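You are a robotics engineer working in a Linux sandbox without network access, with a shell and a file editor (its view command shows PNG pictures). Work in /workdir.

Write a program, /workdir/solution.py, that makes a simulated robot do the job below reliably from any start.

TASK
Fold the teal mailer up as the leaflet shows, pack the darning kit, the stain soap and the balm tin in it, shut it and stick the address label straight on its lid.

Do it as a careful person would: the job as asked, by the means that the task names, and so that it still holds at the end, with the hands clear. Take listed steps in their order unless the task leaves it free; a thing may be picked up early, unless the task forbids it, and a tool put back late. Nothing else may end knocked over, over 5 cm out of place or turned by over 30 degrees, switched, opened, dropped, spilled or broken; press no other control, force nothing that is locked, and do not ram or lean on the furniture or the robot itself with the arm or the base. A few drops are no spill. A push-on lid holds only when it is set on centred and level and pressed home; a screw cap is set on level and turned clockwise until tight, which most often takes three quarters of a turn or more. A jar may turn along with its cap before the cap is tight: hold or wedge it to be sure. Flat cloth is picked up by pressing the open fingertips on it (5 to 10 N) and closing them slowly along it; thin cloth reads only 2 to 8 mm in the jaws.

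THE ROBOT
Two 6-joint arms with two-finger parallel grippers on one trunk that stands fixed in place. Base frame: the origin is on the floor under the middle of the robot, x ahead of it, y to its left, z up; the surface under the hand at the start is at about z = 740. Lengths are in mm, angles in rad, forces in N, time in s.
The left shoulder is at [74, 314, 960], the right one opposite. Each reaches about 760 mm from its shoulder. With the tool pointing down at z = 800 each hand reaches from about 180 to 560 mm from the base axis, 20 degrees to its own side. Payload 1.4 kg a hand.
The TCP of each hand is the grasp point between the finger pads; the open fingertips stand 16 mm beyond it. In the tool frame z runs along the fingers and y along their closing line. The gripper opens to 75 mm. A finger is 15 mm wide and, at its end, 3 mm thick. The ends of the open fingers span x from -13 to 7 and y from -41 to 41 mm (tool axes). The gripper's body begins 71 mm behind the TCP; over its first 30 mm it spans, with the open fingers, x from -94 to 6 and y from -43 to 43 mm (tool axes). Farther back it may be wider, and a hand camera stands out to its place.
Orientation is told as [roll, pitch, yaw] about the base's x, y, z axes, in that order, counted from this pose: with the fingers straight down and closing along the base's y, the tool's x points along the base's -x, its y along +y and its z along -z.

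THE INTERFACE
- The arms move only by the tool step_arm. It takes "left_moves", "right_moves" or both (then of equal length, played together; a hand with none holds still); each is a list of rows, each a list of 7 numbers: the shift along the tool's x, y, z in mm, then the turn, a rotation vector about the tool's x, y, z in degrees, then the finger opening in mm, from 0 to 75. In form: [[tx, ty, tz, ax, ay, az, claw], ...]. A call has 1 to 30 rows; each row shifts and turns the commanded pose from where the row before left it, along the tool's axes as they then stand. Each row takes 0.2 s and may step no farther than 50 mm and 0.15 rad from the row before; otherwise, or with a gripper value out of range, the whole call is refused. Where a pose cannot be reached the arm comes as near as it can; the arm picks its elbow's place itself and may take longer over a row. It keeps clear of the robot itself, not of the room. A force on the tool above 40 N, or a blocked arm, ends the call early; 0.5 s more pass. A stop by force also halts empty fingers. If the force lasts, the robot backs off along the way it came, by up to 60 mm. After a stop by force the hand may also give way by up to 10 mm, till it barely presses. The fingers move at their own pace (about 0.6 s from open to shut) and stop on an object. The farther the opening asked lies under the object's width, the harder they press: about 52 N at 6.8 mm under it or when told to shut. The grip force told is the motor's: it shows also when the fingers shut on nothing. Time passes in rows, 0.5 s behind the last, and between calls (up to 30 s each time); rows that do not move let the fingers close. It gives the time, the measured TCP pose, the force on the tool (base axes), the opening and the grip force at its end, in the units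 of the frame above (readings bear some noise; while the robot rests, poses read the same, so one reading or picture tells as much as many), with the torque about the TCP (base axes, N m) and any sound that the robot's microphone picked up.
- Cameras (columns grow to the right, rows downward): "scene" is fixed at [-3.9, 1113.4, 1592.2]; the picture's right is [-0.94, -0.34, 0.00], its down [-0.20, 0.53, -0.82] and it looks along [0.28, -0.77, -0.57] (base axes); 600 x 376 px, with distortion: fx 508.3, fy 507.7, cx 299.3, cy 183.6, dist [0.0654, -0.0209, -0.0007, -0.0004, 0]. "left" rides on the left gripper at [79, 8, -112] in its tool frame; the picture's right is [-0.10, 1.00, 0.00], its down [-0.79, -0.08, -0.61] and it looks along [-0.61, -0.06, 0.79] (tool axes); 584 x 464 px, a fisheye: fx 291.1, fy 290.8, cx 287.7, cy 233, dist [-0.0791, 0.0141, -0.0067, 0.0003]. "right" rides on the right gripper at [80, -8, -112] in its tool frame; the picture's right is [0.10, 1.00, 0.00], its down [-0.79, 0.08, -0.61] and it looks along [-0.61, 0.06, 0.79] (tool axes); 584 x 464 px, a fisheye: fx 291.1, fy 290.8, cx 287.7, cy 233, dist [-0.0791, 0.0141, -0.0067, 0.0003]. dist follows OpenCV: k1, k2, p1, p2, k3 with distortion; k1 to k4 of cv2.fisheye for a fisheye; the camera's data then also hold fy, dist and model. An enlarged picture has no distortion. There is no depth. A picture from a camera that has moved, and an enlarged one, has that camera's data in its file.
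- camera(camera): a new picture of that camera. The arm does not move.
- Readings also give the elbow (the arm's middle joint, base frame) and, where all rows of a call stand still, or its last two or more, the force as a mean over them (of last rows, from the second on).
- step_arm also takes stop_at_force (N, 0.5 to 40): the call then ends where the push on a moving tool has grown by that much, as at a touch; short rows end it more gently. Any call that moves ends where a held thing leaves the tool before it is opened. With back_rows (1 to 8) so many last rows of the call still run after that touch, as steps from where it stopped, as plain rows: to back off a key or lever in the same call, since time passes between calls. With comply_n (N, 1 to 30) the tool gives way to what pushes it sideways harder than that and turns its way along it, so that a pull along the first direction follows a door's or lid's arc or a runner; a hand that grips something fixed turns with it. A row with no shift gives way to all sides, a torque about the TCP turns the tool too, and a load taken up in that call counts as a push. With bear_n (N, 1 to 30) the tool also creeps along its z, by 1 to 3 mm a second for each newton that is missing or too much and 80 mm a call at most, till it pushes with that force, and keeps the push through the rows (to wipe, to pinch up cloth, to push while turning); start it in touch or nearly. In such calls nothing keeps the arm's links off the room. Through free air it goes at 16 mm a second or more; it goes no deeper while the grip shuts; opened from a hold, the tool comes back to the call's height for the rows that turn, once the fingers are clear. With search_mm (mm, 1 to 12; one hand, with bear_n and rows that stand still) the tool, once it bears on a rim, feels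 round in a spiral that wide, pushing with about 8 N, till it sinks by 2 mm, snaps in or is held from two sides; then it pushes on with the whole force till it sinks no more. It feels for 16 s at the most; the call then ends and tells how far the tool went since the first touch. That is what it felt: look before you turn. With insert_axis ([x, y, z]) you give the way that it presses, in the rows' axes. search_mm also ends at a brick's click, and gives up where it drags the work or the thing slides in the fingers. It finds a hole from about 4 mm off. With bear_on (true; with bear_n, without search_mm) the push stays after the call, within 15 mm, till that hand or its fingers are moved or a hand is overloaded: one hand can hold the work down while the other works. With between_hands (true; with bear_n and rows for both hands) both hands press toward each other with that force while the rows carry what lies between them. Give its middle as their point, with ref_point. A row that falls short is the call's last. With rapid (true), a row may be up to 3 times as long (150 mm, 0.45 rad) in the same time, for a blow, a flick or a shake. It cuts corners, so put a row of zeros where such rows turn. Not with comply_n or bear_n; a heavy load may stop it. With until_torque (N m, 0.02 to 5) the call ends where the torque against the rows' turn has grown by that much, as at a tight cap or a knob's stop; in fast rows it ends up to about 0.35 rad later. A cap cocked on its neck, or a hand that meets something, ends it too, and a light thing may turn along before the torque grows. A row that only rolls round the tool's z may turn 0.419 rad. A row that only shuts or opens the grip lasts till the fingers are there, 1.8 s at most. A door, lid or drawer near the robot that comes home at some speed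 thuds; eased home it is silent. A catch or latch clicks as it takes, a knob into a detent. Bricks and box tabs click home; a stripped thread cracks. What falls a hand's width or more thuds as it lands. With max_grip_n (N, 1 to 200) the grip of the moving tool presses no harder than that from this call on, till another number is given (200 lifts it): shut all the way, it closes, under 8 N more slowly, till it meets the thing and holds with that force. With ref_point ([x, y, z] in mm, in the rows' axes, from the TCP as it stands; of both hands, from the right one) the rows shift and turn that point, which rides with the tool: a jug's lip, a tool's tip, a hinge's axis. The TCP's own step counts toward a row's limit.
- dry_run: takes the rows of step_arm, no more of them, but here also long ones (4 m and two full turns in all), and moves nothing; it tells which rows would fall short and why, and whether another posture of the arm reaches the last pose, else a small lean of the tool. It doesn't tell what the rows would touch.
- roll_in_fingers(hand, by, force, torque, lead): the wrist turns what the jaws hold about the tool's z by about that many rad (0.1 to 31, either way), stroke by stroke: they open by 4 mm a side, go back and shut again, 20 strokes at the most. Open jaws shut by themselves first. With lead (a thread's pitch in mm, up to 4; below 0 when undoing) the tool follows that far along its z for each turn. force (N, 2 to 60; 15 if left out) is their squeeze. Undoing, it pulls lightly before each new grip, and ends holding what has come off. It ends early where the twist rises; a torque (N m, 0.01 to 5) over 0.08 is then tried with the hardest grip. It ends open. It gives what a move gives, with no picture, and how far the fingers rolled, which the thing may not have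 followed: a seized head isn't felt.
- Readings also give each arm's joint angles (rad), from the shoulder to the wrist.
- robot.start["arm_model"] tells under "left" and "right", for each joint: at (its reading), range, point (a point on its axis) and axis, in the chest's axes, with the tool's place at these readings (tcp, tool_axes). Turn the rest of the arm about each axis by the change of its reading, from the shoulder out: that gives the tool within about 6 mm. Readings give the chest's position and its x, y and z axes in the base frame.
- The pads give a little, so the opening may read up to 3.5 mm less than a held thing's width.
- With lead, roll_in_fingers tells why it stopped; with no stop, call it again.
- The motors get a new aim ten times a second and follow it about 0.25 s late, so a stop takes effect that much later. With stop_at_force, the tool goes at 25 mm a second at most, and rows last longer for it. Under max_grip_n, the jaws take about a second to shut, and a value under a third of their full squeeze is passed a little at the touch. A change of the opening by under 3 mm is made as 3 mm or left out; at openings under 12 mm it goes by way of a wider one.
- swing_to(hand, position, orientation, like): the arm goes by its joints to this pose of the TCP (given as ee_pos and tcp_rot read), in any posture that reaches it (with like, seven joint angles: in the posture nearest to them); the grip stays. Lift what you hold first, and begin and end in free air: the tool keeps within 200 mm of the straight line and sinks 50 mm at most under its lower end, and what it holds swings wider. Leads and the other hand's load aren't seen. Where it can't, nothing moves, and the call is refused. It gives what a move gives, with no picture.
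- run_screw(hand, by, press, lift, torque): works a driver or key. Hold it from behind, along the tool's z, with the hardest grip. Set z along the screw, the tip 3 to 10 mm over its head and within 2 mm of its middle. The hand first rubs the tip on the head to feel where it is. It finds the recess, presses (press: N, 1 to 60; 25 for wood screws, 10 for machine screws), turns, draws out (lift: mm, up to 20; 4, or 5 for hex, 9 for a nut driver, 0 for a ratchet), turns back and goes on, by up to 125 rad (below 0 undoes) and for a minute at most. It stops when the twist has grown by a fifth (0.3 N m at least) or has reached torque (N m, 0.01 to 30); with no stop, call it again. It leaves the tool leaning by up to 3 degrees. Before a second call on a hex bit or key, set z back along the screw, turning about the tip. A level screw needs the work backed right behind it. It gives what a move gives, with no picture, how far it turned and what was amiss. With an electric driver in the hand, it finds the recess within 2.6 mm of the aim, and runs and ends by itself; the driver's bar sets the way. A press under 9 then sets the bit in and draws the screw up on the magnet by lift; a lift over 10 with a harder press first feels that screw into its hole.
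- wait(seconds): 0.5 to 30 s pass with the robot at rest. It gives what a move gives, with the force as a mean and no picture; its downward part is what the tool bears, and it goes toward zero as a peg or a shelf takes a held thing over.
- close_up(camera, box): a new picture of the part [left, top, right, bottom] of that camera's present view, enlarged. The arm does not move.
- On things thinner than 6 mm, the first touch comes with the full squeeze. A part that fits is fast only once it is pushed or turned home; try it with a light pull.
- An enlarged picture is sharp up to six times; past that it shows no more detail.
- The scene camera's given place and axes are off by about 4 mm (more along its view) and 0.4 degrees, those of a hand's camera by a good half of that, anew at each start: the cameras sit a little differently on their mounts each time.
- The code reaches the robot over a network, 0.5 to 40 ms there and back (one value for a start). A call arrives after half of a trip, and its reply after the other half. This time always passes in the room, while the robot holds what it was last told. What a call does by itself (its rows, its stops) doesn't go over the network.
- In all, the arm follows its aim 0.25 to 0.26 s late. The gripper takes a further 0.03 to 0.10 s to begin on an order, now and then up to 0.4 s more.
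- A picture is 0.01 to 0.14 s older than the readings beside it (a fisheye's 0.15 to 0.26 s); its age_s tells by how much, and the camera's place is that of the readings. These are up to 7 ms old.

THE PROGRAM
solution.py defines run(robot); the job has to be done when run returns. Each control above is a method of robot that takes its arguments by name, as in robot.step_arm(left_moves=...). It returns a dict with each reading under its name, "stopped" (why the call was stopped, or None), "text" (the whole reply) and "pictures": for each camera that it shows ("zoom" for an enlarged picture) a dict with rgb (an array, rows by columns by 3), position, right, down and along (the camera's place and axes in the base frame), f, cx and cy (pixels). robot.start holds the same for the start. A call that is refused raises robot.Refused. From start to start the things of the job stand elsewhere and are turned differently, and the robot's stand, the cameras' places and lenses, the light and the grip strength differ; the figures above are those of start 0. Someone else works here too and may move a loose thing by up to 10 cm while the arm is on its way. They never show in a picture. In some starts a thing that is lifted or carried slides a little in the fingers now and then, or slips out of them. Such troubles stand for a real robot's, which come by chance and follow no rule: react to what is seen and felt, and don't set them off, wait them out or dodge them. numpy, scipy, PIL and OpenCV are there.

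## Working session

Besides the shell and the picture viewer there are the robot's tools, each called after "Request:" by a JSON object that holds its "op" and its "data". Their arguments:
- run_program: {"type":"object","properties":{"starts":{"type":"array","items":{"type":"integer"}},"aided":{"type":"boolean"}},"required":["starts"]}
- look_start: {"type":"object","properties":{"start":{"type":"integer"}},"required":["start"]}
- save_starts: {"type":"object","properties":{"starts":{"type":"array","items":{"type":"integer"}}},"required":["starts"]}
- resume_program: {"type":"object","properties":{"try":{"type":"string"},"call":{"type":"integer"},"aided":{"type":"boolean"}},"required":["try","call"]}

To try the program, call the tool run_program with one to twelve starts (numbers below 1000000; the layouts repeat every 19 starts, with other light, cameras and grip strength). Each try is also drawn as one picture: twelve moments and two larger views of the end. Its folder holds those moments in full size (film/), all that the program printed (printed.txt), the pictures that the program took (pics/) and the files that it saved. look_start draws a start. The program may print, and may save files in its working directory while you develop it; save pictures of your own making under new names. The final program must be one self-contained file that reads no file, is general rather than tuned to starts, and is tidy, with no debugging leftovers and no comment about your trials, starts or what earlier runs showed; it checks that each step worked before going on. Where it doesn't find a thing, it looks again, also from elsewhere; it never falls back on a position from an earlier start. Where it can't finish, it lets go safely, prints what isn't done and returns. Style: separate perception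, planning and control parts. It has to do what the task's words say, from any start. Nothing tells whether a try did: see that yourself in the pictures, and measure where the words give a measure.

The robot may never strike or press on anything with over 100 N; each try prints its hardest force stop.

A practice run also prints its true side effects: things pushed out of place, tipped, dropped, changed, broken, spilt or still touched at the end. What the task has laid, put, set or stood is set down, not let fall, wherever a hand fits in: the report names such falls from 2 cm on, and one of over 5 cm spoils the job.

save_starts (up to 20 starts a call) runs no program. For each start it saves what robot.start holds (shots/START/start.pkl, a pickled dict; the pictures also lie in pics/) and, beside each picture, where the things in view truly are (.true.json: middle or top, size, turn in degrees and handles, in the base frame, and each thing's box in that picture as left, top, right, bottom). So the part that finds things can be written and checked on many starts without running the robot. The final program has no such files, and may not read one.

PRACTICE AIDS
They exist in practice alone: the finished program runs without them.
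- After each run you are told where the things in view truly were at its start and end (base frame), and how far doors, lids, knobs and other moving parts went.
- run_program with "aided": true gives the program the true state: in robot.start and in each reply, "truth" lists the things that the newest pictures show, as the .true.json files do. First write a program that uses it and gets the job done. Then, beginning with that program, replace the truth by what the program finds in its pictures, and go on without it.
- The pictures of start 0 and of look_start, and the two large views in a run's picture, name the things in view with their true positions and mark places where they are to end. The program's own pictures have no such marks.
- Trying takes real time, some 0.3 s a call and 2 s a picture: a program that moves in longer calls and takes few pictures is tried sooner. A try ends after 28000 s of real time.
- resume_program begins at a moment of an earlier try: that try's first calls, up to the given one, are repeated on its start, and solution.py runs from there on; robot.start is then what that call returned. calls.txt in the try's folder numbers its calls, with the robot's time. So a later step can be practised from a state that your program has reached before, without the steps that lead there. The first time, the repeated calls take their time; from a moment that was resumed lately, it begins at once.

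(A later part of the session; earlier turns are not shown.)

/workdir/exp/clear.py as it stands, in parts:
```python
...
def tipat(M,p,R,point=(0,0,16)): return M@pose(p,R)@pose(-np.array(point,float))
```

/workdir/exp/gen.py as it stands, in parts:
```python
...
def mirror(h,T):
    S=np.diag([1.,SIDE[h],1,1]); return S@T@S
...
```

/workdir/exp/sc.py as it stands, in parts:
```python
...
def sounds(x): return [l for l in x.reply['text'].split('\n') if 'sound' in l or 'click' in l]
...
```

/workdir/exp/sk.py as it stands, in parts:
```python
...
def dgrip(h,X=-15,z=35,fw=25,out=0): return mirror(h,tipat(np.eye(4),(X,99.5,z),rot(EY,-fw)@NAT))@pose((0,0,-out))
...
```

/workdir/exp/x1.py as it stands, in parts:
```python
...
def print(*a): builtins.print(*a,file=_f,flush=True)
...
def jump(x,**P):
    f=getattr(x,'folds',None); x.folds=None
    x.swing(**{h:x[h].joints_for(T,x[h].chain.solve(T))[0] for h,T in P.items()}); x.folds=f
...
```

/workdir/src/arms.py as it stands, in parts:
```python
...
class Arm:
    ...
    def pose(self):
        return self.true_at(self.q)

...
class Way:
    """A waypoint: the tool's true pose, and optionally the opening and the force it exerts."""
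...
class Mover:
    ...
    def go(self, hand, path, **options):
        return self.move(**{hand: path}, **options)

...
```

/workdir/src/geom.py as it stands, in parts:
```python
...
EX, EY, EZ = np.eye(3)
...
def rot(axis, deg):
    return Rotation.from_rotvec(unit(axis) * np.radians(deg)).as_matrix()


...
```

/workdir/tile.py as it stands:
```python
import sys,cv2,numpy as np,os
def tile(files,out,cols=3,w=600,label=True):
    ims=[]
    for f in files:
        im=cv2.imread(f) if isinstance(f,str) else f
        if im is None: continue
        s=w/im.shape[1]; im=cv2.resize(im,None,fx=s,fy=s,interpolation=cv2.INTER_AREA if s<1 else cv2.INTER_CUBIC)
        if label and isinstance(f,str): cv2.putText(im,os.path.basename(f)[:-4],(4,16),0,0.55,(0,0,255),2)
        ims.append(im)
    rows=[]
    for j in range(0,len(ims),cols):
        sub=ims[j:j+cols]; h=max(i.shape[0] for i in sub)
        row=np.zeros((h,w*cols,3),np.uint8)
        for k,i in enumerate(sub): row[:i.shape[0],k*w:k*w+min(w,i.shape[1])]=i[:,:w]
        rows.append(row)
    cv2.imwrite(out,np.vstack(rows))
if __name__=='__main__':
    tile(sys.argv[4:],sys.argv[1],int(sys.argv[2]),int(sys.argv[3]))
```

```bash
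cd /workdir; cat exp/sc.py exp/gen.py exp/clear.py fake.py last.sh; cat runs/066_start9/log.txt; cat runs/067_start9/log.txt
```

```text
from st import *
from clear import tipat
def hold(G,B,force=0):
    """left hand on the lid, pushing along the back wall"""
    return Way(lidgrip(G,B,B).T,push=G[:3,:3]@vec(-cosd(B),0,-sind(B))*force)
def c_front(x,G=pose((400,10,740),rot(EZ,33))):
    x.goal=G; Mt=G@hinge((64,0,0),EY,32)
    x.go('left',[lidgrip(G,98,100),lidgrip(G,78,78)]+[lidgrip(G@hinge((64,0,0),EY,t),72,72) for t in (12,22,32)],rest=2,speed=80,turn=20); x.say('tipped','left',G)
    x.go('right',[fgrip(Mt,0,32,18,75,70),fgrip(Mt,0,32,18)],rest=1)
    x.go('right',fgrip(Mt,0,32,18,0),rest=2); x.say('pinch','right',G)
    S=((20,40),(8,65),(0,85))
    x.move(right=[fgrip(G@hinge((64,0,0),EY,t),F) for t,F in S]+[Way(push=(0,0,-5))],left=[hold(G@hinge((64,0,0),EY,t),72) for t,F in S]+[hold(G,72,16)],rest=2,turn=25)
    x.say('down','right',G); x.say('down','left',G); look(x,(0,0,60)); mark(x,'front 85')
def c_over(x,G=pose((400,10,740),rot(EZ,33)),hold_s=15):
    x.goal=G; M=x.M(); x.fold(back=72,front=88)
    def w(F,f,r=50,w=24): return Way(M@frontpush(F,30,-55,5,r,w),w,M[:3,:3]@(vec(sind(F),0,cosd(F))*f+vec(0,0,-3)*(f>0)))
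    for P in ([w(88,5,38,12),w(95,7,46,14)],[w(110,8)],[w(125,8)],[w(142,9)]):
        x.go('right',P,speed=70,rest=2); x.say('front','right',M)
    look(x,(0,0,60)); x.take(x.robot.wait(seconds=hold_s)); x.say('held','left',M)
    x.go('right',[w(125,4),w(100,2),w(80,0),w(72,0,110)],speed=100,rest=2); x.fold(); mark(x,'front done')
def held(x):
    """pose of the left hand on the back wall's plane"""
    if FAKE: return inv(hinge((64,0,1.5),EY,-72))@lidgrip(np.eye(4),72,72).T
    return inv(x.M()@hinge((64,0,1.5),EY,-ang(x,'B')))@x['left'].pose
def hold2(G,g,B,force=0): return Way(G@hinge((64,0,1.5),EY,-B)@g,push=G[:3,:3]@vec(-cosd(B),0,-sind(B))*force)
def c_place(x,G=pose((405,68,740),rot(EZ,-3))):
    M=x.M(); x.go('right',Way(pose((330,-170,900),lean(10,10,200)),0)); x.go('left',Way(push=(0,0,0)),rest=2); look(x,(0,0,60)); M=x.M(); x.g=g=held(x)
    print('grip',g[:3,3]+16*g[:3,2],g[:3,2],g[:3,1])
    x.goal=G; x.go('left',[hold2(M,g,80),hold2(G,g,86),hold2(G,g,88,18)],speed=70,turn=20,rest=2); x.say('placed','left',G); look(x,(0,0,60)); mark(x,'placed')
def sweep2(x,h,name,M,end=165,hold=10):
    if name=='front':
        def e(a,**k): return M@mirror(h,ear(-1,a,lean(10,-30,160),**k))
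        A0=[e(-45,rho=80,z=110),e(-45,rho=70,z=35),e(-45,rho=54)]
    else:
        def e(a,z=28,**k): return M@mirror(h,backear(a,40,25,0,15,z=z,**k))
        A0=[e(40,rho=110,z=100),e(5,rho=100,z=50),e(-16,rho=85),e(-22,rho=50)]
    x.go(h,[Way(A0[0],0)]+A0[1:],rest=1); x.say('at',h,M); x.fold()
    x.go(h,[e(a) for a in (-10,20,50,75,100,125,145,end)],speed=70,rest=2); x.say(name+' ear',h,M)
    x.take(x.robot.wait(seconds=hold))
    x.go(h,[e(135),e(110),e(85),e(70,off=15),e(70,rho=60,off=60,z=80)],speed=100,rest=2); look(x,(0,0,40),200); mark(x,name+' ear')
def c_ears(x,h='right'):
    for n in ('front','back'):
        x.fold(back=88,front=72); sweep2(x,h,n,x.M())
def rollway(M,h,o,i,t,w,X=-10,r=42,fw=10,yaw=0,f=0):
    R=rot(EY,-fw)@rot(EX,-t)@rot(EZ,-yaw)@NAT
    T=tipat(np.eye(4),flap(o,i,r)+(X,0,0),R,(7*sind(yaw)*np.interp(i,[90,130],[0,1]),w/2,16))
    a=o+i
    return Way(M@mirror(h,T),w,M[:3,:3]@vec(0,-side(h)*sind(a),cosd(a))*f)
def c_present(x,h='right',tilt=9,pivot=200,z=25):
    M=x.M(); o=other(h); A=x[o].aim; s=side(h); push=x[o].push
    def u(Y,z): return Way(M@mirror(h,tip(np.eye(4),(-10,Y,z),rot(EZ,15)@rot(EX,-52)@rot(EY,-10)@NAT,(0,37.5,16))),75)
    x.go(h,[u(270,100),u(258,z)])
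    x.go(o,[Way(push=(0,0,0)),M@hinge((0,-s*pivot,0),EX,s*tilt)@inv(M)@A],rest=2,turn=15); x.say('rolled',o,M); look(x,(0,s*120,40),200); print('height',cz(x,h[0]+'i'))
    x.go(h,u(198,z),rest=1,speed=80); x.say('under',h,M)
    x.go(o,[A,Way(push=push)],rest=1,turn=15); x.say('back',o,M); mark(x,'presented')
def c_roll(x,h='right'):
    M=x.M()
    def r(*a,**k): return rollway(M,h,*a,**k)
    x.fold(back=90,front=76,**{h+' front ear':88,h+' back ear':88,other(h)+' front ear':88,other(h)+' back ear':90})
    for P in ([r(25,0,52,75,-12,25,fw=14,f=2)],[r(38,0,46,75,-16,25,fw=20,f=2)],[r(52,0,40,75,-22,30,fw=24,f=2)],[r(70,0,28,75,-25,35,fw=24,f=2)],[r(90,0,20,75,-25,fw=24,f=2)],[r(90,30,22,75,-25,fw=24,f=4),r(90,55,22,75,-28,45,24,10,f=5)],[r(90,68,15,75,-30,47,16,50,f=5),r(90,70,10,75,-32,47,8,88,f=5)],[r(90,85,8,75,-32,47,28,92,f=5)]):
        x.go(h,P,speed=70,rest=2); x.say('roll',h,M)
    look(x,(0,side(h)*80,60),160); mark(x,'straddled')
def c_lock(x,h='right'):
    M=x.M()
    def r(*a,**k): return rollway(M,h,*a,**k)
    for P in ([r(90,92,8,35,-32,46,32,95,f=5)],[r(90,120,8,35,-32,44,32,100,f=6)],[r(90,150,0,35,-32,42,30,100,f=6)],[r(90,175,-6,35,-32,40,29,100,f=7)],[r(90,182,-6,35,-32,40,29,100,f=14)]):
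        x.go(h,P,speed=70,rest=2); x.say('lock',h,M); print('   ',[l for l in x.reply['text'].split('\n') if 'sound' in l or 'click' in l])
    look(x,(0,side(h)*80,60),160); mark(x,'locked')
def a_hold(x,G=pose((400,10,740),rot(EZ,-6))):
    M=x.M(); F=80 if FAKE else ang(x,'F')
    x.go('right',[Way(M@wallgrip(F,r=90,Y=-75),40),M@wallgrip(F,r=30,Y=-66)],rest=1); x.go('right',Way(opening=0),rest=2); x.say('pinch','right',M)
    A=x['left'].aim; x.go('left',[Way(push=(0,0,0)),Way(opening=50),A@pose((0,0,-100))])
    x.goal=G; x.go('left',Way(tip(G,(0,280,170),lean(10,-30,150)),0))
    x.go('right',[Way(G@wallgrip(90,r=30,Y=-66),push=(0,0,-2)),Way(push=(0,0,-14))],speed=60,turn=20,rest=2); x.say('hold','right',G); look(x,(0,0,40),200); mark(x,'held')
def wg(h,*a,**k): return mirror(other(h),wallgrip(*a,**k))
def a_release(x,h):
    A=x[h].aim; x.go(h,[Way(push=(0,0,0)),Way(opening=40),A@pose((0,0,-80)),shifted(A@pose((0,0,-80)),(20,side(h)*110,20))])
def a_wall(x,h,G):
    look(x,(0,0,40),200); M=x.M(); F=78
    x.go(h,[Way(M@wg(h,F,r=110,Y=-100),40),M@wg(h,F,r=80,Y=-85),M@wg(h,F,r=30,Y=-66)],rest=1); x.go(h,Way(opening=0),rest=2); x.say('pinch',h,M)
    x.goal=G; x.go(h,[Way(G@wg(h,90,r=30,Y=-66),push=(0,0,-2)),Way(push=(0,0,-14))],speed=60,turn=20,rest=2); x.say('hold',h,G); look(x,(0,0,40),200); mark(x,'held')
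def eargrip(h,B,X0=24,z=24,pitch=33,out=0,Y=100): return hinge((64,0,1.5),EY,90-B)@mirror(h,bothears(pitch,z,X0,Y))@pose((0,0,-out))
def a_ear(x,h):
    M=x.M(); B=72 if FAKE else ang(x,'B'); B=72 if np.isnan(B) else B; x.fold(back=B,front=88)
    x.go(h,[Way(M@eargrip(h,B,out=80,Y=125),50),M@eargrip(h,B,out=45,Y=108),M@eargrip(h,B,Y=105)],rest=1); x.fold(); x.go(h,Way(M@eargrip(h,B),0),rest=2); x.say('ear pinch',h,M)
    x.go(h,[M@eargrip(h,91),Way(push=(0,0,-14))],speed=50,turn=20,rest=2); x.say('upright',h,M); look(x,(0,0,40),200); mark(x,'ear held')
def r_raise(x,h,fw=24):
    M=x.M()
    def r(*a,**k): return rollway(M,h,*a,**k)
    x.go(h,[r(22,0,55,75,-12,27,fw=10,f=2),r(36,0,55,75,-14,25,fw=12,f=3),r(55,0,44,75,-22,30,fw=fw,f=2),r(72,0,32,75,-25,35,fw=fw,f=2),r(92,0,24,75,-25,35,fw=fw,f=2)],speed=70,rest=2); x.say('raised',h,M)
    x.go(h,[r(70,0,35,75,-25,40,fw=fw),r(45,0,48,75,-25,45,fw=fw),r(36,0,50,75,-25,110,fw=10)],speed=110,rest=1); mark(x,'raised')
def tipway(M,h,o,i,t,w,X=-25,r=42,fw=10,yaw=-70,f=0,off=5):
    R=rot(EY,-fw)@rot(EX,-t)@rot(EZ,-yaw)@NAT; a=o+i
    return Way(M@mirror(h,tipat(np.eye(4),flap(o,i,r,off)+(X,0,0),R,(0,-w/2,16))),w,M[:3,:3]@vec(0,-side(h)*sind(a),cosd(a))*f)
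def sounds(x): return [l for l in x.reply['text'].split('\n') if 'sound' in l or 'click' in l]
def r_roll(x,h):
    look(x,(0,side(h)*80,60),200); M=x.M()
    def r(*a,**k): return tipway(M,h,*a,**k)
    for P in ([r(34,0,42,0,-10,95),r(36,0,42,0,-10,40)],[r(55,0,36,0,-10,38,f=2),r(75,0,25,0,-15,38,f=2),r(92,0,15,0,-20,40,f=2)],[r(90,30,12,0,-25,44,f=4),r(90,58,10,0,-30,46,5,f=4,off=3)],[r(90,62,10,75,-32,47,5,-74,f=4,off=3)],[r(90,80,8,75,-32,47,30,-74,f=4,off=2)],[r(90,88,8,36,-32,46,32,-74,f=4,off=2)],[r(90,125,5,36,-32,44,30,-74,f=4,off=2)]):
        x.go(h,P,speed=70,rest=2); x.say('roll',h,M)
    look(x,(0,side(h)*80,60),160); mark(x,'trapped')
def r_pinch(x,h):
    M=x.M()
    def r(*a,**k): return tipway(M,h,*a,off=2,**k)
    for P in ([r(90,128,0,68,-30,44,25,-72,f=4),r(90,132,-8,68,-26,44,22,-40,f=4),r(90,138,-8,60,-22,44,22,0,f=4)],[r(90,155,-3,36,-20,44,22,0,f=2)],[r(90,180,0,12,-20,44,22,0)],[Way(opening=0)]):
        x.go(h,P,speed=70,rest=2); x.say('pinch',h,M); print('   ',sounds(x))
    x.go(h,Way(push=(0,0,-15)),rest=2); x.say('down',h,M); print('   ',sounds(x))
    look(x,(0,side(h)*80,60),160); mark(x,'pinched')
def p_roll(x,h,X=-10,fw=20):
    look(x,(0,side(h)*80,60),200); M=x.M()
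    def r(o,i,t,w,rr=46,f=0,off=3): return tipway(M,h,o,i,t,w,X,rr,fw,0,f,off)
    for P in ([r(34,0,42,0,95),r(36,0,42,0,42)],[r(55,0,36,0,42,2),r(75,0,25,0,44,2),r(92,0,15,0,46,2)],[r(90,30,12,0,48,4),r(90,65,8,0,48,4)],[r(90,75,0,70,48,4,2)],[r(90,100,-3,66,48,4,1)],[r(90,130,-3,50,48,3,0)],[r(90,155,-2,30,48,2,0)],[r(90,180,0,12,48,0,0)],[Way(opening=0)]):
        x.go(h,P,speed=70,rest=2); x.say('roll',h,M); print('   ',sounds(x)) if sounds(x) else 0
    look(x,(0,side(h)*80,60),160); mark(x,'pinched')
    x.take(x.robot.wait(seconds=5)); x.say('wait',h,M)
    x.go(h,Way(push=(0,0,-15)),rest=2); x.say('down',h,M); print('   ',sounds(x))
    x.go(h,[Way(push=(0,0,0)),Way(opening=40)],rest=3); look(x,(0,side(h)*80,60),160); mark(x,'open')
from clear import *
def sind(a): return np.sin(np.radians(a))
def cosd(a): return np.cos(np.radians(a))
def mirror(h,T):
    S=np.diag([1.,SIDE[h],1,1]); return S@T@S
def wallgrip(F=90,b=30,Y=-60,r=36):
    return hinge((-64,0,1.5),EY,F)@pose((-64-r,Y,1.5),tool_axes((cosd(b),sind(b),0),(0,-1,0)))@pose((0,0,-16))
def ear(s,a,R,rho=42,z=14,off=7):
    """s=-1 front, +1 back (left side)"""
    return tipat(np.eye(4),(s*(64-rho*sind(a)+off*cosd(a)),100+rho*cosd(a)+off*sind(a),z),R)
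def flap(o,i,r=45,off=2):
    """point on the outer face of the inner wall: outer wall at o, top creases together at i"""
    T=panel_pose('left inner',{'left outer':o,'left top':i/2,'left inner':i/2})
    return apply(T,(0,178+r,-off))
def roll(o,i,t,w,X=0,r=40,tw=0,yaw=0):
    p=flap(o,i,r)+(X,0,0)
    return tipat(np.eye(4),p,rot(EZ,-yaw)@rot(EX,-t)@rot(EY,-tw)@tool_axes((0,0,-1),(-1,0,0)),(0,w/2,16))
NAT=tool_axes((0,0,-1),(-1,0,0))
def backear(a,l0=50,l1=30,yaw=0,pitch=0,rho=42,z=14,off=7):
    l=np.interp(a,[60,120],[l0,l1])
    return ear(1,a,rot(EZ,yaw+.6*max(a-90,0))@rot(EX,-l)@rot(EY,-pitch)@NAT,rho,z,off)
def frontpush(F,b=30,Y=-50,pitch=5,r=50,w=24):
    p=apply(hinge((-64,0,1.5),EY,F),(-64-r,Y,0))
    R=rot(EY,-pitch)@tool_axes((0,sind(b),-cosd(b)),(0,-1,0))
    return tipat(np.eye(4),p,R,(0,-np.sign(R[0,1])*w/2,16))
def bothears(pitch=26,z=3,X=0,Y=101):
    return tipat(np.eye(4),(X,Y,z),rot(EY,-pitch)@NAT)
from mailer import *
import cv2
def hand_balls(w):
    B=[]
    for s in (1,-1):
        for z,x0,t in ((-15,-30,9),(-28,-46,13),(-42,-66,17),(-58,-90,22)):
            for x in np.linspace(7-t/2,x0+t/2,max(2,int((7-x0)/t)+1)): B.append((x,s*(w/2+t/2)*(1 if w<40 else (w/2+t*.35)/(w/2+t/2)),z,t/2))
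    B+=[(x,y,-86,16) for x in (-80,-56,-32,-9) for y in (-28,0,28)]
    B+=[(-44,0,z,31) for z in (-115,-140,-166)]+[(-44,0,-100,33)]
    B+=[(79,0,-112,19),(25,0,-100,6),(50,0,-106,6)]
    return np.array(B,float)
HS=1
def balls(arm,q=None,w=None):
    q=arm.joints_for(arm.aim,arm.q)[0] if q is None else q
    T,P,A=arm.chain.frames(q); H=hand_balls(arm.opening if w is None else w); Tt=arm.true_at(q); D=Tt@inv(T)
    W=apply(T,(-44,0,-166)); a=A[4]*np.sign(A[4]@np.cross(A[3],P[3]-W))*HS
    L=[(*(W+a*s),31) for s in (38,68)]+[(*(W+(P[3]-W)*s),34) for s in (.5,1)]+[(*(P[3]+(P[2]-P[3])*s),36) for s in np.linspace(0,1,8)]+[(*(P[2]+(P[1]-P[2])*s),40) for s in np.linspace(0,.8,5)]
    L=np.array(L)
    return np.r_[np.c_[apply(Tt,H[:,:3]),H[:,3]],np.c_[apply(D,L[:,:3]),L[:,3]]]
def part(i):
    n=len(hand_balls(0)); return 'finger' if i<n-19 else 'body' if i<n-7 else 'motor' if i<n-3 else 'cam' if i<n else 'wrist' if i<n+5 else 'arm'
def between(a,b):
    d=np.linalg.norm(a[:,None,:3]-b[None,:,:3],axis=2)-a[:,None,3]-b[None,:,3]; i,j=np.unravel_index(d.argmin(),d.shape); return d[i,j],part(i)+'-'+part(j)
def to_box(b,T,half):
    p=np.abs(apply(inv(T),b[:,:3]))-half; d=np.linalg.norm(np.maximum(p,0),axis=1)+np.minimum(p.max(1),0)-b[:,3]; return d.min(),part(d.argmin())
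def _planes(n):
    O=cv2.convexHull(PANELS[n][3][:,:2].astype(np.float32))[:,0].astype(float); D=np.roll(O,-1,0)-O
    N=np.c_[D[:,1],-D[:,0]]; N/=np.linalg.norm(N,axis=1)[:,None]; c=(N*O).sum(1)
    if (N@O.mean(0)-c).max()>0: N,c=-N,-c
    return N,c
PLANES={n:_planes(n) for n in PANELS}
def to_panel(b,M,folds,name,T=None):
    p=apply(inv(M@panel_pose(name,folds) if T is None else T),b[:,:3]); N,c=PLANES[name]
    e=np.maximum((p[:,:2]@N.T-c).max(1),0)
    d=np.hypot(e,p[:,2]-1.5)-1.5-b[:,3]; return d.min(),part(d.argmin())
def report(x,M=None,folds=None,lim=12,q=None):
    B={h:balls(x[h],None if q is None else q.get(h)) for h in SIDE}; o=[]
    d,p=between(B['left'],B['right'])
    if d<25: o.append('arms %s %.0f'%(p,d))
    for h,b in B.items():
        d,p=to_box(b[:-5],pose((50,0,889)),vec(100,420,30))
        if d<lim: o.append('%s %s beam %.0f'%(h,p,d))
        for t in x.truth or []:
            if t['name']=='label feeder':
                d,p=to_box(b,pose(t['centre'],rot(EZ,t['yaw'])),vec(60,60,40))
                if d<lim: o.append('%s %s feeder %.0f'%(h,p,d))
        d=b[:,2]-b[:,3]-740
        if d.min()<3: o.append('%s %s table %.0f'%(h,part(d.argmin()),d.min()))
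        for n in PANELS if folds is not None else ():
            d,p=to_panel(b,M,folds,n)
            if d<(lim if p!='finger' else 2): o.append('%s %s/%s %.0f'%(h,p,n,d))
    return o

class Ideal:
    def __init__(s,ch): s.chain=ch; s.opening=0
    def true_at(s,q): return s.chain.fk(q)
def quality(ch,T,w=0):
    """joint margin (rad), beam clearance, table clearance"""
    q=ch.solve(T)
    if q is None: return -9,0,0
    b=balls(Ideal(ch),q,w); return ch.margin(q),to_box(b[:-5],pose((50,0,889)),vec(100,420,30))[0],(b[:,2]-b[:,3]-740).min()

from functools import lru_cache
_hb=hand_balls
hand_balls=lru_cache(None)(lambda w:_hb(w))
_CH={}
def chain(h):
    if not _CH:
        from off import CH; _CH.update(CH)
    return _CH[h]
@lru_cache(None)
def _panels(f): return {n:panel_pose(n,dict(f)) for n in PANELS}
def score(M,folds,hands,touch=(),why=False,boxes=()):
    """hands: {h:(T,opening)}; smallest of all clearances (mm), joint margin counted 60 mm/rad"""
    B={}; o=[]
    for h,(T,w) in hands.items():
        q=chain(h).solve(T)
        if q is None: return (-200,h+' far') if why else -200
        m=np.minimum(q-chain(h).range[:,0],chain(h).range[:,1]-q)
        o.append((60*m.min(),'%s j%d'%(h,m.argmin()+1))); b=B[h]=balls(Ideal(chain(h)),q,w)
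        o.append((60*(q[2]-.45),h+' stretched'))
        o.append((to_box(b[:-5],pose((50,0,889)),vec(100,420,30))[0]-10,h+' beam'))
        nf=len(hand_balls(w))-19; bb=b.copy(); bb[:nf,3]-=8
        o.append(((bb[:,2]-bb[:,3]-740).min()+4,h+' table'))
        for T,half in boxes: o.append((to_box(b,T,half)[0],h+' box'))
        for n,P in _panels(tuple(sorted(folds.items()))).items() if folds is not None else ():
            d,p=to_panel(b[nf:] if (h,n) in touch or n in touch or n=='base' else bb,M,folds,n,M@P); o.append((d,'%s/%s'%(h,n)))
    if len(B)==2: d,p=between(B['left'],B['right']); o.append((d-20,'arms '+p))
    return min(o) if why else min(o)[0]
def design(f,lo,hi,n=600,seed=0,x0=None):
    """f(x) -> list of score() arguments"""
    r=np.random.default_rng(seed); lo,hi=np.array(lo,float),np.array(hi,float)
    def val(x,floor=-1e9):
        S=[]
        for a in f(x):
            S.append(score(*a))
            if S[-1]<floor: return S[-1]
        return min(S)+.02*np.mean(S)
    best=(-1e9,None) if x0 is None else (val(np.array(x0,float)),np.array(x0,float))
    for i in range(n):
        x=r.uniform(lo,hi) if i<n/3 and (x0 is None or i%2) else np.clip(best[1]+r.normal(size=len(lo))*(hi-lo)*.2*(1-i/n)*(r.random(len(lo))<.6),lo,hi)
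        v=val(x,best[0]-2)
        if v>best[0]: best=v,x
    print(np.round(best[1],2).tolist(),[(round(d),t) for d,t in (score(*a,why=True) if len(a)==4 else score(*a[:4],True,*a[5:]) for a in f(best[1]))])
    return best[1]
def lean(ax,ay,cam):
    """fingers lean ax towards +X and ay towards +Y (degrees); camera at heading cam"""
    return tool_axes((np.tan(np.radians(ax)),np.tan(np.radians(ay)),-1),(np.cos(np.radians(cam)),np.sin(np.radians(cam)),0))
def tipat(M,p,R,point=(0,0,16)): return M@pose(p,R)@pose(-np.array(point,float))
"""offline kinematic check of solution.py (no physics)"""
import sys,pickle,json,runpy,os,numpy as np
sys.path.insert(0,'/workdir/src')
from geom import *
class Fake:
    def __init__(s,n):
        s.start=pickle.load(open(f'/workdir/shots/{n}/start.pkl','rb')); st=s.start
        st['truth']=json.load(open(f'/workdir/shots/{n}/pics/000_scene.true.json'))['things']
        s.ch={h:Chain(st['arm_model'][h],np.array(st['chest position'])) for h in('left','right')}
        s.r=dict(st); s.T={h:pose(st[h+'_ee_pos'],from_rpy(st[h+'_tcp_rot'])) for h in s.ch}; s.q={h:np.array(st[h+'_joint angles'])[Chain.USED] for h in s.ch}; s.n=0; s.t=0
    def step_arm(s,left_moves=None,right_moves=None,**k):
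        s.n+=1; s.t+=.5+.2*len(left_moves or right_moves)
        for h,rows in(('left',left_moves),('right',right_moves)):
            for r in rows or []:
                assert np.linalg.norm(r[:3])<=50 and np.linalg.norm(r[3:6])<=8.59,r
                s.T[h]=s.T[h]@pose(r[:3],exp_rot(np.radians(r[3:6]))); s.q[h]=s.ch[h].ik(s.T[h],s.q[h])[0]; s.r[h+'_gripper_width']=r[6]
            s.r[h+'_ee_pos']=s.T[h][:3,3]; s.r[h+'_tcp_rot']=to_rpy(s.T[h][:3,:3]); s.r[h+'_joint angles']=np.insert(s.q[h],2,0)
        s.r['time_s']=s.t
        return dict(s.r)
    def wait(s,**k): return dict(s.r)
    def camera(s,camera,**k): s.n+=1; return {'pictures':{camera:s.start['pictures'][camera]}}
    close_up=camera
os.makedirs('/tmp/fake',exist_ok=True); os.chdir('/tmp/fake')
f=Fake(int(sys.argv[1]) if len(sys.argv)>1 else 9)
try: runpy.run_path('/workdir/solution.py')['run'](f); print('ok',f.n,'calls',round(f.t),'s')
except Exception as e:
    import traceback; tb=[t for t in traceback.extract_tb(e.__traceback__) if 'arms.py' not in t.filename][1:]
    print('FAIL',repr(e),[(os.path.basename(t.filename),t.lineno) for t in tb])
#!/bin/bash
# last.sh [cols width] : log (with call numbers at == marks) and tiled pictures of the newest run
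cd /workdir; d=$(ls -dt runs/*/ | head -1); echo $d
python3 - $d <<'P'
import sys,re
d=sys.argv[1]; C={}
for l in open(d+'calls.txt'):
    w=l.split()
    try: C[float(w[1])]=w[0]
    except Exception: pass
for l in open(d+'log.txt'):
    m=re.search(r' t=([\d.]+)',l)
    if m and l.startswith('=='): l=l.replace(m.group(0),m.group(0)+' call '+str(C.get(float(m.group(1)))))
    print(l.rstrip()[:230])
P
rm -f v/b.png; python3 tile.py v/b.png ${1:-3} ${2:-500} $(ls $d/pics/*.png | grep -v /000_)
roll tip [-15.9 -92.   35.5] err [3.7 1.3 6.7] F [0.3 1.6 2.8] w36.1 | [401.0, 59.0, 741.0] 8 t0 lbe=89.6 lfe=89.6 li=86.9 lo=89.6 lt=93.5 rbe=89.5 rfe=89.5 ri=46.8 ro=89.3 rt=98.4
pinch tip [-15.6 -96.   37.2] err [4.2 0.5 5.1] F [ 0.1 -2.3  2.1] w13.2 | [402.0, 60.0, 742.0] 9 t1 lbe=89.6 lfe=89.6 li=86.4 lo=89.9 lt=94 rbe=90 rfe=90.1 ri=100.1 ro=90.4 rt=72.2
[]
lower tip [-14.  -94.4  23.7] err [5.7 3.  8.6] F [ 0.6 -0.4  1.8] w19.8 | [402.0, 60.0, 742.0] 9 t0 lbe=89.6 lfe=89.6 li=86.4 lo=89.6 lt=94 rbe=89.5 rfe=89.5 ri=86.1 ro=89.1 rt=81.9
again tip [-13.9 -98.3  23.6] err [ 5.7 -0.7  8.4] F [-1.  -1.7  2.1] w8.6 | [402.0, 60.0, 742.0] 9 t0 lbe=89.5 lfe=89.5 li=86.3 lo=89.6 lt=94.1 rbe=89.6 rfe=89.6 ri=109.1 ro=90 rt=71
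[]
wait tip [-13.9 -98.3  23.6] err [ 5.7 -0.7  8.4] F [-1.4 -1.9  3. ] w8.6 | [402.0, 60.0, 741.0] 9 t0 lbe=89.6 lfe=89.5 li=86.3 lo=89.6 lt=94.1 rbe=89.6 rfe=89.6 ri=109.1 ro=90 rt=71
open tip [-18.1 -97.1  18.2] err [1.7 0.5 3.1] F [-1.  -0.8  0.9] w29.6 | [402.0, 60.0, 742.0] 9 t0 lbe=89.6 lfe=89.6 li=86.3 lo=89.6 lt=94.1 rbe=89.6 rfe=89.6 ri=109.3 ro=89.9 rt=69.4
[]
== rolled t=289.2 [402.0, 60.0, 742.0] 9 t0 lbe=89.6 lfe=89.6 li=86.3 lo=89.6 lt=94.1 rbe=89.6 rfe=89.6 ri=109.3 ro=89.9 rt=69.4
over tip [ -4.2 -93.4  83.5] err [0.6 3.1 4.4] F [-0.7  1.1  1.2] w0.0 | [402.0, 60.0, 742.0] 9 t0 lbe=89.6 lfe=89.6 li=86.3 lo=89.6 lt=94.1 rbe=89.6 rfe=89.6 ri=109.2 ro=89.9 rt=69.4
press 3 tip [-10.5 -97.1  71.1] err [-5.5 -0.4  1.1] F [-1.2 -0.5  3.8] w0.0 | [402.0, 60.0, 741.0] 9 t0 lbe=89.6 lfe=89.6 li=86.3 lo=89.6 lt=94.1 rbe=89.6 rfe=89.6 ri=109.1 ro=89.9 rt=69.5
    []
press 10 tip [-11.  -98.1  69.9] err [-5.9 -1.4 -0.1] F [-1.4  0.4 11. ] w0.0 | [402.0, 60.0, 741.0] 9 t0 lbe=89.6 lfe=89.5 li=86.3 lo=89.6 lt=94.1 rbe=89.6 rfe=89.6 ri=109 ro=89.9 rt=69.6
    []
press 18 tip [-13.5 -99.3  68.1] err [-8.2 -2.5 -1.8] F [-1.7 -0.4 17.9] w0.0 | [402.0, 60.0, 741.0] 9 t0 lbe=89.6 lfe=89.5 li=86.3 lo=89.6 lt=94.1 rbe=89.6 rfe=89.6 ri=108.8 ro=89.9 rt=69.8
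    []
== home t=302.2 [402.0, 60.0, 742.0] 9 t0 B=87.4 F=87.2 lbe=89.6 lfe=89.6 li=86.2 lo=89.6 lt=94.2 lw=12 rt=69.5 rw=-1.4
pinch tip [-14.4 -99.5  24.3] err [ 0.6 -0.6  0.7] F [ 0.7  0.8 -0.1] w8.6 | [402.0, 60.0, 742.0] 9 t0 lbe=89.6 lfe=89.6 li=86.3 lo=89.6 lt=94.1 rbe=89.6 rfe=89.6 ri=109.1 ro=90 rt=71
grip 25 37.6 tip [-14.5 -99.5  24.3] err [ 0.5 -0.6  0.7] F [1.  0.1 0.1] w8.6 | [402.0, 60.0, 742.0] 9 t0 lbe=89.6 lfe=89.6 li=86.3 lo=89.6 lt=94.1 rbe=89.6 rfe=89.6 ri=109.1 ro=90 rt=71
[]
grip 14 37.6 tip [-14.5 -99.5  24.3] err [ 0.5 -0.6  0.7] F [0.9 0.2 0.3] w8.6 | [402.0, 60.0, 742.0] 9 t0 lbe=89.6 lfe=89.6 li=86.3 lo=89.6 lt=94.1 rbe=89.6 rfe=89.6 ri=109.1 ro=90 rt=71
[]
grip 8 37.7 tip [-14.5 -99.5  24.3] err [ 0.5 -0.6  0.7] F [ 0.8  0.  -0.1] w8.6 | [402.0, 60.0, 742.0] 9 t0 lbe=89.6 lfe=89.6 li=86.3 lo=89.6 lt=94.1 rbe=89.6 rfe=89.6 ri=109.1 ro=90 rt=71
[]
down tip [-16.6 -99.5  21.8] err [-1.6 -0.6  8.2] F [-0.3 -0.6 19.1] w8.6 | [402.0, 60.0, 741.0] 9 t0 lbe=89.5 lfe=89.5 li=86.3 lo=89.6 lt=94.1 rbe=89.7 rfe=89.7 ri=109 ro=90.1 rt=71.1
[]
open tip [-15.8 -98.2  23. ] err [0.6 1.2 1.1] F [ 0.7  0.2 -0.3] w29.6 | [402.0, 60.0, 742.0] 9 t0 lbe=89.6 lfe=89.6 li=86.3 lo=89.6 lt=94.1 rbe=89.6 rfe=89.6 ri=109.4 ro=89.9 rt=69.4
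[]
== rolled t=293.5 [402.0, 60.0, 742.0] 9 t0 lbe=89.6 lfe=89.6 li=86.3 lo=89.6 lt=94.1 rbe=89.6 rfe=89.6 ri=109.4 ro=89.9 rt=69.4
over tip [ -4.7 -93.9  84.7] err [0.  2.7 5.6] F [-0.3 -0.2  1. ] w0.0 | [402.0, 60.0, 742.0] 9 t0 lbe=89.6 lfe=89.6 li=86.3 lo=89.6 lt=94.1 rbe=89.6 rfe=89.6 ri=109.3 ro=89.9 rt=69.4
press 3 tip [-10.9 -97.6  71.3] err [-5.8 -0.9  1.3] F [-0.2  0.2  3.3] w0.0 | [402.0, 60.0, 741.0] 9 t0 lbe=89.6 lfe=89.6 li=86.3 lo=89.6 lt=94.1 rbe=89.6 rfe=89.6 ri=109.1 ro=89.9 rt=69.5
    []
press 10 tip [-11.5 -98.   70. ] err [-6.3 -1.3 -0. ] F [-0.9  0.2 11.4] w0.0 | [402.0, 60.0, 741.0] 9 t0 lbe=89.6 lfe=89.5 li=86.3 lo=89.6 lt=94.1 rbe=89.6 rfe=89.6 ri=109 ro=89.9 rt=69.6
    []
press 18 tip [-13.9 -99.   68.4] err [-8.6 -2.2 -1.5] F [-0.4  0.  18.4] w0.0 | [402.0, 60.0, 741.0] 9 t0 lbe=89.6 lfe=89.5 li=86.3 lo=89.6 lt=94.1 rbe=89.6 rfe=89.6 ri=108.8 ro=89.9 rt=69.8
    []
== home t=306.5 [402.0, 60.0, 742.0] 9 t0 B=87.4 F=87.2 lbe=89.6 lfe=89.6 li=86.2 lo=89.6 lt=94.2 lw=12 rt=69.5 rw=-1.4
```

```bash
cd /workdir; cat exp/sh.py | sed -n 1,30p | grep -n "def fway" -A6; cat > solution.py <<'E'
import sys; sys.path.insert(0,'/workdir/exp')
from sk import *
def run(robot):
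    x=X(robot); h='right'
    if FAKE:
        x.goal=G=pose((401,59,740),rot(EZ,9)); jump(x,left=G@dgrip('left'),right=G@dgrip(h,-20,15,22))
    x.pic("scene",[200,150,400,330]); M=x.M()
    x.go(h,Way(x[h].pose,opening=30),rest=3); x.say('open',h,M)
    x.pic(h); x.pic(h,[200,200,420,400])
    def p(z,Y=98,X=-5): return M@mirror(h,tipat(np.eye(4),(X,Y,z),rot(EY,-25)@NAT))
    x.go(h,[p(95),Way(opening=0),p(80)],rest=2); x.say('over',h,M); x.pic(h,[200,200,420,400])
    for Y in (97,95,93):
        x.go(h,[Way(p(84,Y),push=(0,0,0)),p(78,Y)],rest=1); x.say('Y %d'%Y,h,M)
        for f in (3,12,24):
            x.go(h,Way(p(71,Y),push=(0,0,-f)),speed=40,rest=2); x.say('press %d'%f,h,M); print('   ',sounds(x))
        x.pic(h,[200,200,420,400])
E
python3 fake.py
```

```text
7:def fway(M,h,o,i,t,w,f=0,**k):
8-    a=o+i; return Way(M@finger(h,o,i,t,w,**k),w,M[:3,:3]@vec(0,-side(h)*sind(a),cosd(a))*f)
9-GH=pose((398,60,740),rot(EZ,10))
10-def known(x,n,d):
11-    a=np.nan if FAKE else ang(x,n); return d if np.isnan(a) else a
12-def h_place(x,G=GH):
13-    M=x.M(); F=known(x,'F',76); x.fold(back=72,front=F)
ok 22 calls 25 s
```

Request:
{"op": "resume_program", "data": {"try": "066_start9", "call": 127, "aided": true}}

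```text
start 9: the program ran to its end; ended at 305 s after 21 calls; force stops 0; side effects: care parcel left side is still touched; care parcel left inner is still touched; care parcel right inner is still touched; picture: runs/068_start9/film.png
truly, at the start (base frame, mm): teal mailer middle [436.0, 37.0, 741.0], turned -104.0 degrees; darning kit middle [434.0, 381.0, 748.0], turned -53.0 degrees; teal mailer inside top [440.0, 36.0, 743.0], turned -104.0 degrees; stain soap middle [655.0, 276.0, 748.0], turned -172.0 degrees; balm tin middle [629.0, 367.0, 748.0], turned 85.0 degrees; address label middle [432.0, -355.0, 815.0], turned -90.0 degrees; teal mailer left front ear middle [373.0, 185.0, 741.0], turned to -0.0 degrees (shut 90.0, open 0.0); label feeder middle [470.0, -354.0, 777.0], turned -90.0 degrees; teal mailer left wall top middle [478.0, 207.0, 741.0], turned to 0.0 degrees (shut 90.0, open 0.0); teal mailer left inner wall middle [486.0, 243.0, 741.0], turned to 0.0 degrees (shut 90.0, open 0.0); teal mailer left outer wall middle [469.0, 171.0, 741.0], turned to 0.0 degrees (shut 90.0, open 0.0); teal mailer front wall middle [341.0, 60.0, 741.0], turned to 0.0 degrees (shut 90.0, open 0.0); teal mailer right inner wall middle [385.0, -168.0, 741.0], turned to 0.0 degrees (shut 90.0, open 0.0); teal mailer left back ear middle [560.0, 139.0, 741.0], turned to 0.0 degrees (shut 90.0, open 0.0); teal mailer right wall top middle [394.0, -133.0, 741.0], turned to 0.0 degrees (shut 90.0, open 0.0); teal mailer right front ear middle [311.0, -65.0, 741.0], turned to -0.0 degrees (shut 90.0, open 0.0)
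truly, at the end (base frame, mm): teal mailer middle [402.0, 60.0, 741.0], turned -81.0 degrees; darning kit middle [434.0, 381.0, 748.0], turned -53.0 degrees; stain soap middle [655.0, 276.0, 748.0], turned -172.0 degrees; balm tin middle [629.0, 367.0, 748.0], turned 85.0 degrees; address label middle [432.0, -355.0, 815.0], turned -90.0 degrees; teal mailer left front ear middle [350.0, 153.0, 776.0], turned to 89.6 degrees (shut 90.0, open 0.0); teal mailer right front ear middle [380.0, -45.0, 776.0], turned to 89.6 degrees (shut 90.0, open 0.0); teal mailer left outer wall middle [386.0, 162.0, 776.0], turned to 89.6 degrees (shut 90.0, open 0.0); teal mailer left inner wall middle [387.0, 156.0, 775.0], turned to 85.9 degrees (shut 90.0, open 0.0); teal mailer left wall top middle [387.0, 159.0, 809.0], turned to 94.5 degrees (shut 90.0, open 0.0); teal mailer right inner wall middle [416.0, -35.0, 778.0], turned to 108.9 degrees (shut 90.0, open 0.0); teal mailer right outer wall middle [417.0, -42.0, 776.0], turned to 89.9 degrees (shut 90.0, open 0.0); teal mailer right wall top middle [417.0, -39.0, 811.0], turned to 69.5 degrees (shut 90.0, open 0.0); teal mailer left back ear middle [423.0, 164.0, 775.0], turned to 89.6 degrees (shut 90.0, open 0.0); teal mailer front wall middle [337.0, 50.0, 775.0], turned to 87.2 degrees (shut 90.0, open 0.0); teal mailer left lid wing middle [448.0, 185.0, 873.0], turned to 12.0 degrees (shut 90.0, open 0.0)
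truly, parts that move: teal mailer left front ear turns from 90 (shut) to 0 (open) degrees: -0 at the start, -0 to 89.6 on the way, 89.6 at the end; teal mailer left wall top turns from 90 (shut) to 0 (open) degrees: 0 at the start, 0 to 94.5 on the way, 94.5 at the end; teal mailer left inner wall turns from 90 (shut) to 0 (open) degrees: 0 at the start, 0 to 86.3 on the way, 85.9 at the end; teal mailer left outer wall turns from 90 (shut) to 0 (open) degrees: 0 at the start, 0 to 89.6 on the way, 89.6 at the end; teal mailer front wall turns from 90 (shut) to 0 (open) degrees: 0 at the start, 0 to 87.2 on the way, 87.2 at the end; teal mailer right inner wall turns from 90 (shut) to 0 (open) degrees: 0 at the start, 0 to 109.3 on the way, 108.9 at the end; teal mailer left back ear turns from 90 (shut) to 0 (open) degrees: 0 at the start, 0 to 89.6 on the way, 89.6 at the end; teal mailer right wall top turns from 90 (shut) to 0 (open) degrees: 0 at the start, 0 to 71 on the way, 69.5 at the end
```

```bash
cd /workdir; ./last.sh 3 500 | cut -c1-200
```

```text
runs/068_start9/
open tip [-15.1 -97.9  23.4] err [-0.2  0.9 -0.2] F [-1.  -1.  -0.4] w29.6 | [402.0, 60.0, 742.0] 9 t0 F=87.2 lbe=89.6 lfe=89.6 li=86.3 lo=89.6 lt=94.1 lw=12 rfe=89.6 ri=109.3 ro=89.9 rt=69.4
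over tip [ -3.5 -94.5  85.8] err [1.3 3.4 5.7] F [0.6 0.3 0.7] w0.0 | [402.0, 60.0, 742.0] 9 t0 F=87.2 lbe=89.6 lfe=89.6 li=86.3 lo=89.6 lt=94.1 rfe=89.6 ri=109.3 ro=89.9 rt=69.4 rw=-1.4
Y 97 tip [ -4.3 -93.8  82.5] err [0.6 3.1 4.5] F [0.2 0.3 1. ] w0.0 | [402.0, 60.0, 742.0] 9 t0 F=87.2 lbe=89.6 lfe=89.6 li=86.3 lo=89.6 lt=94.1 rfe=89.6 ri=109.3 ro=89.9 rt=69.4 rw=-1.4
press 3 tip [ -8.3 -95.6  71.6] err [-3.2  1.4  0.7] F [-0.8 -0.4  4.4] w0.0 | [402.0, 60.0, 741.0] 9 t0 F=87.2 lbe=89.6 lfe=89.5 li=86.3 lo=89.6 lt=94.1 rfe=89.6 ri=109.3 ro=89.9 rt=69.4 rw=-1.4
    []
press 12 tip [ -9.6 -95.1  70.3] err [-4.5  1.9 -0.6] F [ 0.4  0.4 12.2] w0.0 | [402.0, 60.0, 741.0] 9 t0 F=87.2 lbe=89.6 lfe=89.5 li=86.3 lo=89.6 lt=94.1 rfe=89.6 ri=109.2 ro=89.9 rt=69.4 rw=-1.4
    []
press 24 tip [-13.2 -98.7  66.9] err [-7.8 -1.5 -3.9] F [-1.1 -0.8 22.8] w0.0 | [402.0, 60.0, 741.0] 9 t0 F=87.2 lbe=89.5 lfe=89.5 li=86.3 lo=89.6 lt=94.1 rfe=89.6 ri=109.2 ro=89.9 rt=69.5 rw=-1.4
    []
Y 95 tip [ -6.8 -94.7  75.1] err [-1.9  0.3 -2.9] F [ 1.1  0.2 -1. ] w0.0 | [402.0, 60.0, 742.0] 9 t0 F=87.2 lbe=89.6 lfe=89.6 li=86.2 lo=89.6 lt=94.2 rfe=89.6 ri=109.2 ro=89.9 rt=69.4 rw=-1.4
press 3 tip [ -8.1 -95.2  71.9] err [-3.1 -0.1  1. ] F [-0.9 -0.7  3.4] w0.0 | [402.0, 60.0, 741.0] 9 t0 F=87.2 lbe=89.6 lfe=89.6 li=86.2 lo=89.6 lt=94.2 rfe=89.6 ri=109.2 ro=89.9 rt=69.4 rw=-1.4
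    []
press 12 tip [ -9.4 -95.6  70.3] err [-4.2 -0.5 -0.6] F [ 0.3 -0.4 11.8] w0.0 | [402.0, 60.0, 741.0] 9 t0 F=87.2 lbe=89.6 lfe=89.5 li=86.2 lo=89.6 lt=94.2 rfe=89.6 ri=109.1 ro=89.9 rt=69.4 rw=-1.4
    []
press 24 tip [-13.4 -98.5  66.8] err [-8.1 -3.2 -4. ] F [-1.3 -0.8 23. ] w0.0 | [402.0, 60.0, 741.0] 9 t0 F=87.2 lbe=89.6 lfe=89.5 li=86.2 lo=89.6 lt=94.2 rfe=89.6 ri=109 ro=89.9 rt=69.5 rw=-1.4
    []
Y 93 tip [ -6.5 -92.6  74.8] err [-1.6  0.5 -3.3] F [-0.5 -0.3 -0.7] w0.0 | [402.0, 60.0, 742.0] 9 t0 F=87.2 lbe=89.6 lfe=89.6 li=86.1 lo=89.6 lt=94.3 rfe=89.6 ri=109.1 ro=89.9 rt=69.4 rw=-1.4
press 3 tip [-10.  -93.1  67.3] err [-4.8  0.1 -3.7] F [-1.2 -0.9  1.4] w0.0 | [402.0, 60.0, 742.0] 9 t0 F=87.2 lbe=89.6 lfe=89.6 li=86.1 lo=89.6 lt=94.3 rfe=89.6 ri=109.1 ro=89.9 rt=69.4 rw=-1.4
    []
press 12 tip [-21.9 -91.9  49.6] err [-16.    1.1 -21.1] F [1.9 2.2 3.9] w0.0 | [402.0, 60.0, 741.0] 9 t0 F=87.2 lbe=89.6 lfe=89.6 li=86 lo=89.6 lt=94.4 lw=12 rfe=89.6 ri=109 ro=89.9 rt=69.4
    []
press 24 tip [-36.9 -86.8  32.4] err [-30.    5.9 -37.9] F [2.8 5.7 8.8] w0.0 | [402.0, 60.0, 741.0] 9 t0 F=87.2 lbe=89.6 lfe=89.6 li=85.9 lo=89.6 lt=94.5 lw=12 rfe=89.6 ri=108.9 ro=89.9 rt=69.5
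    []
```

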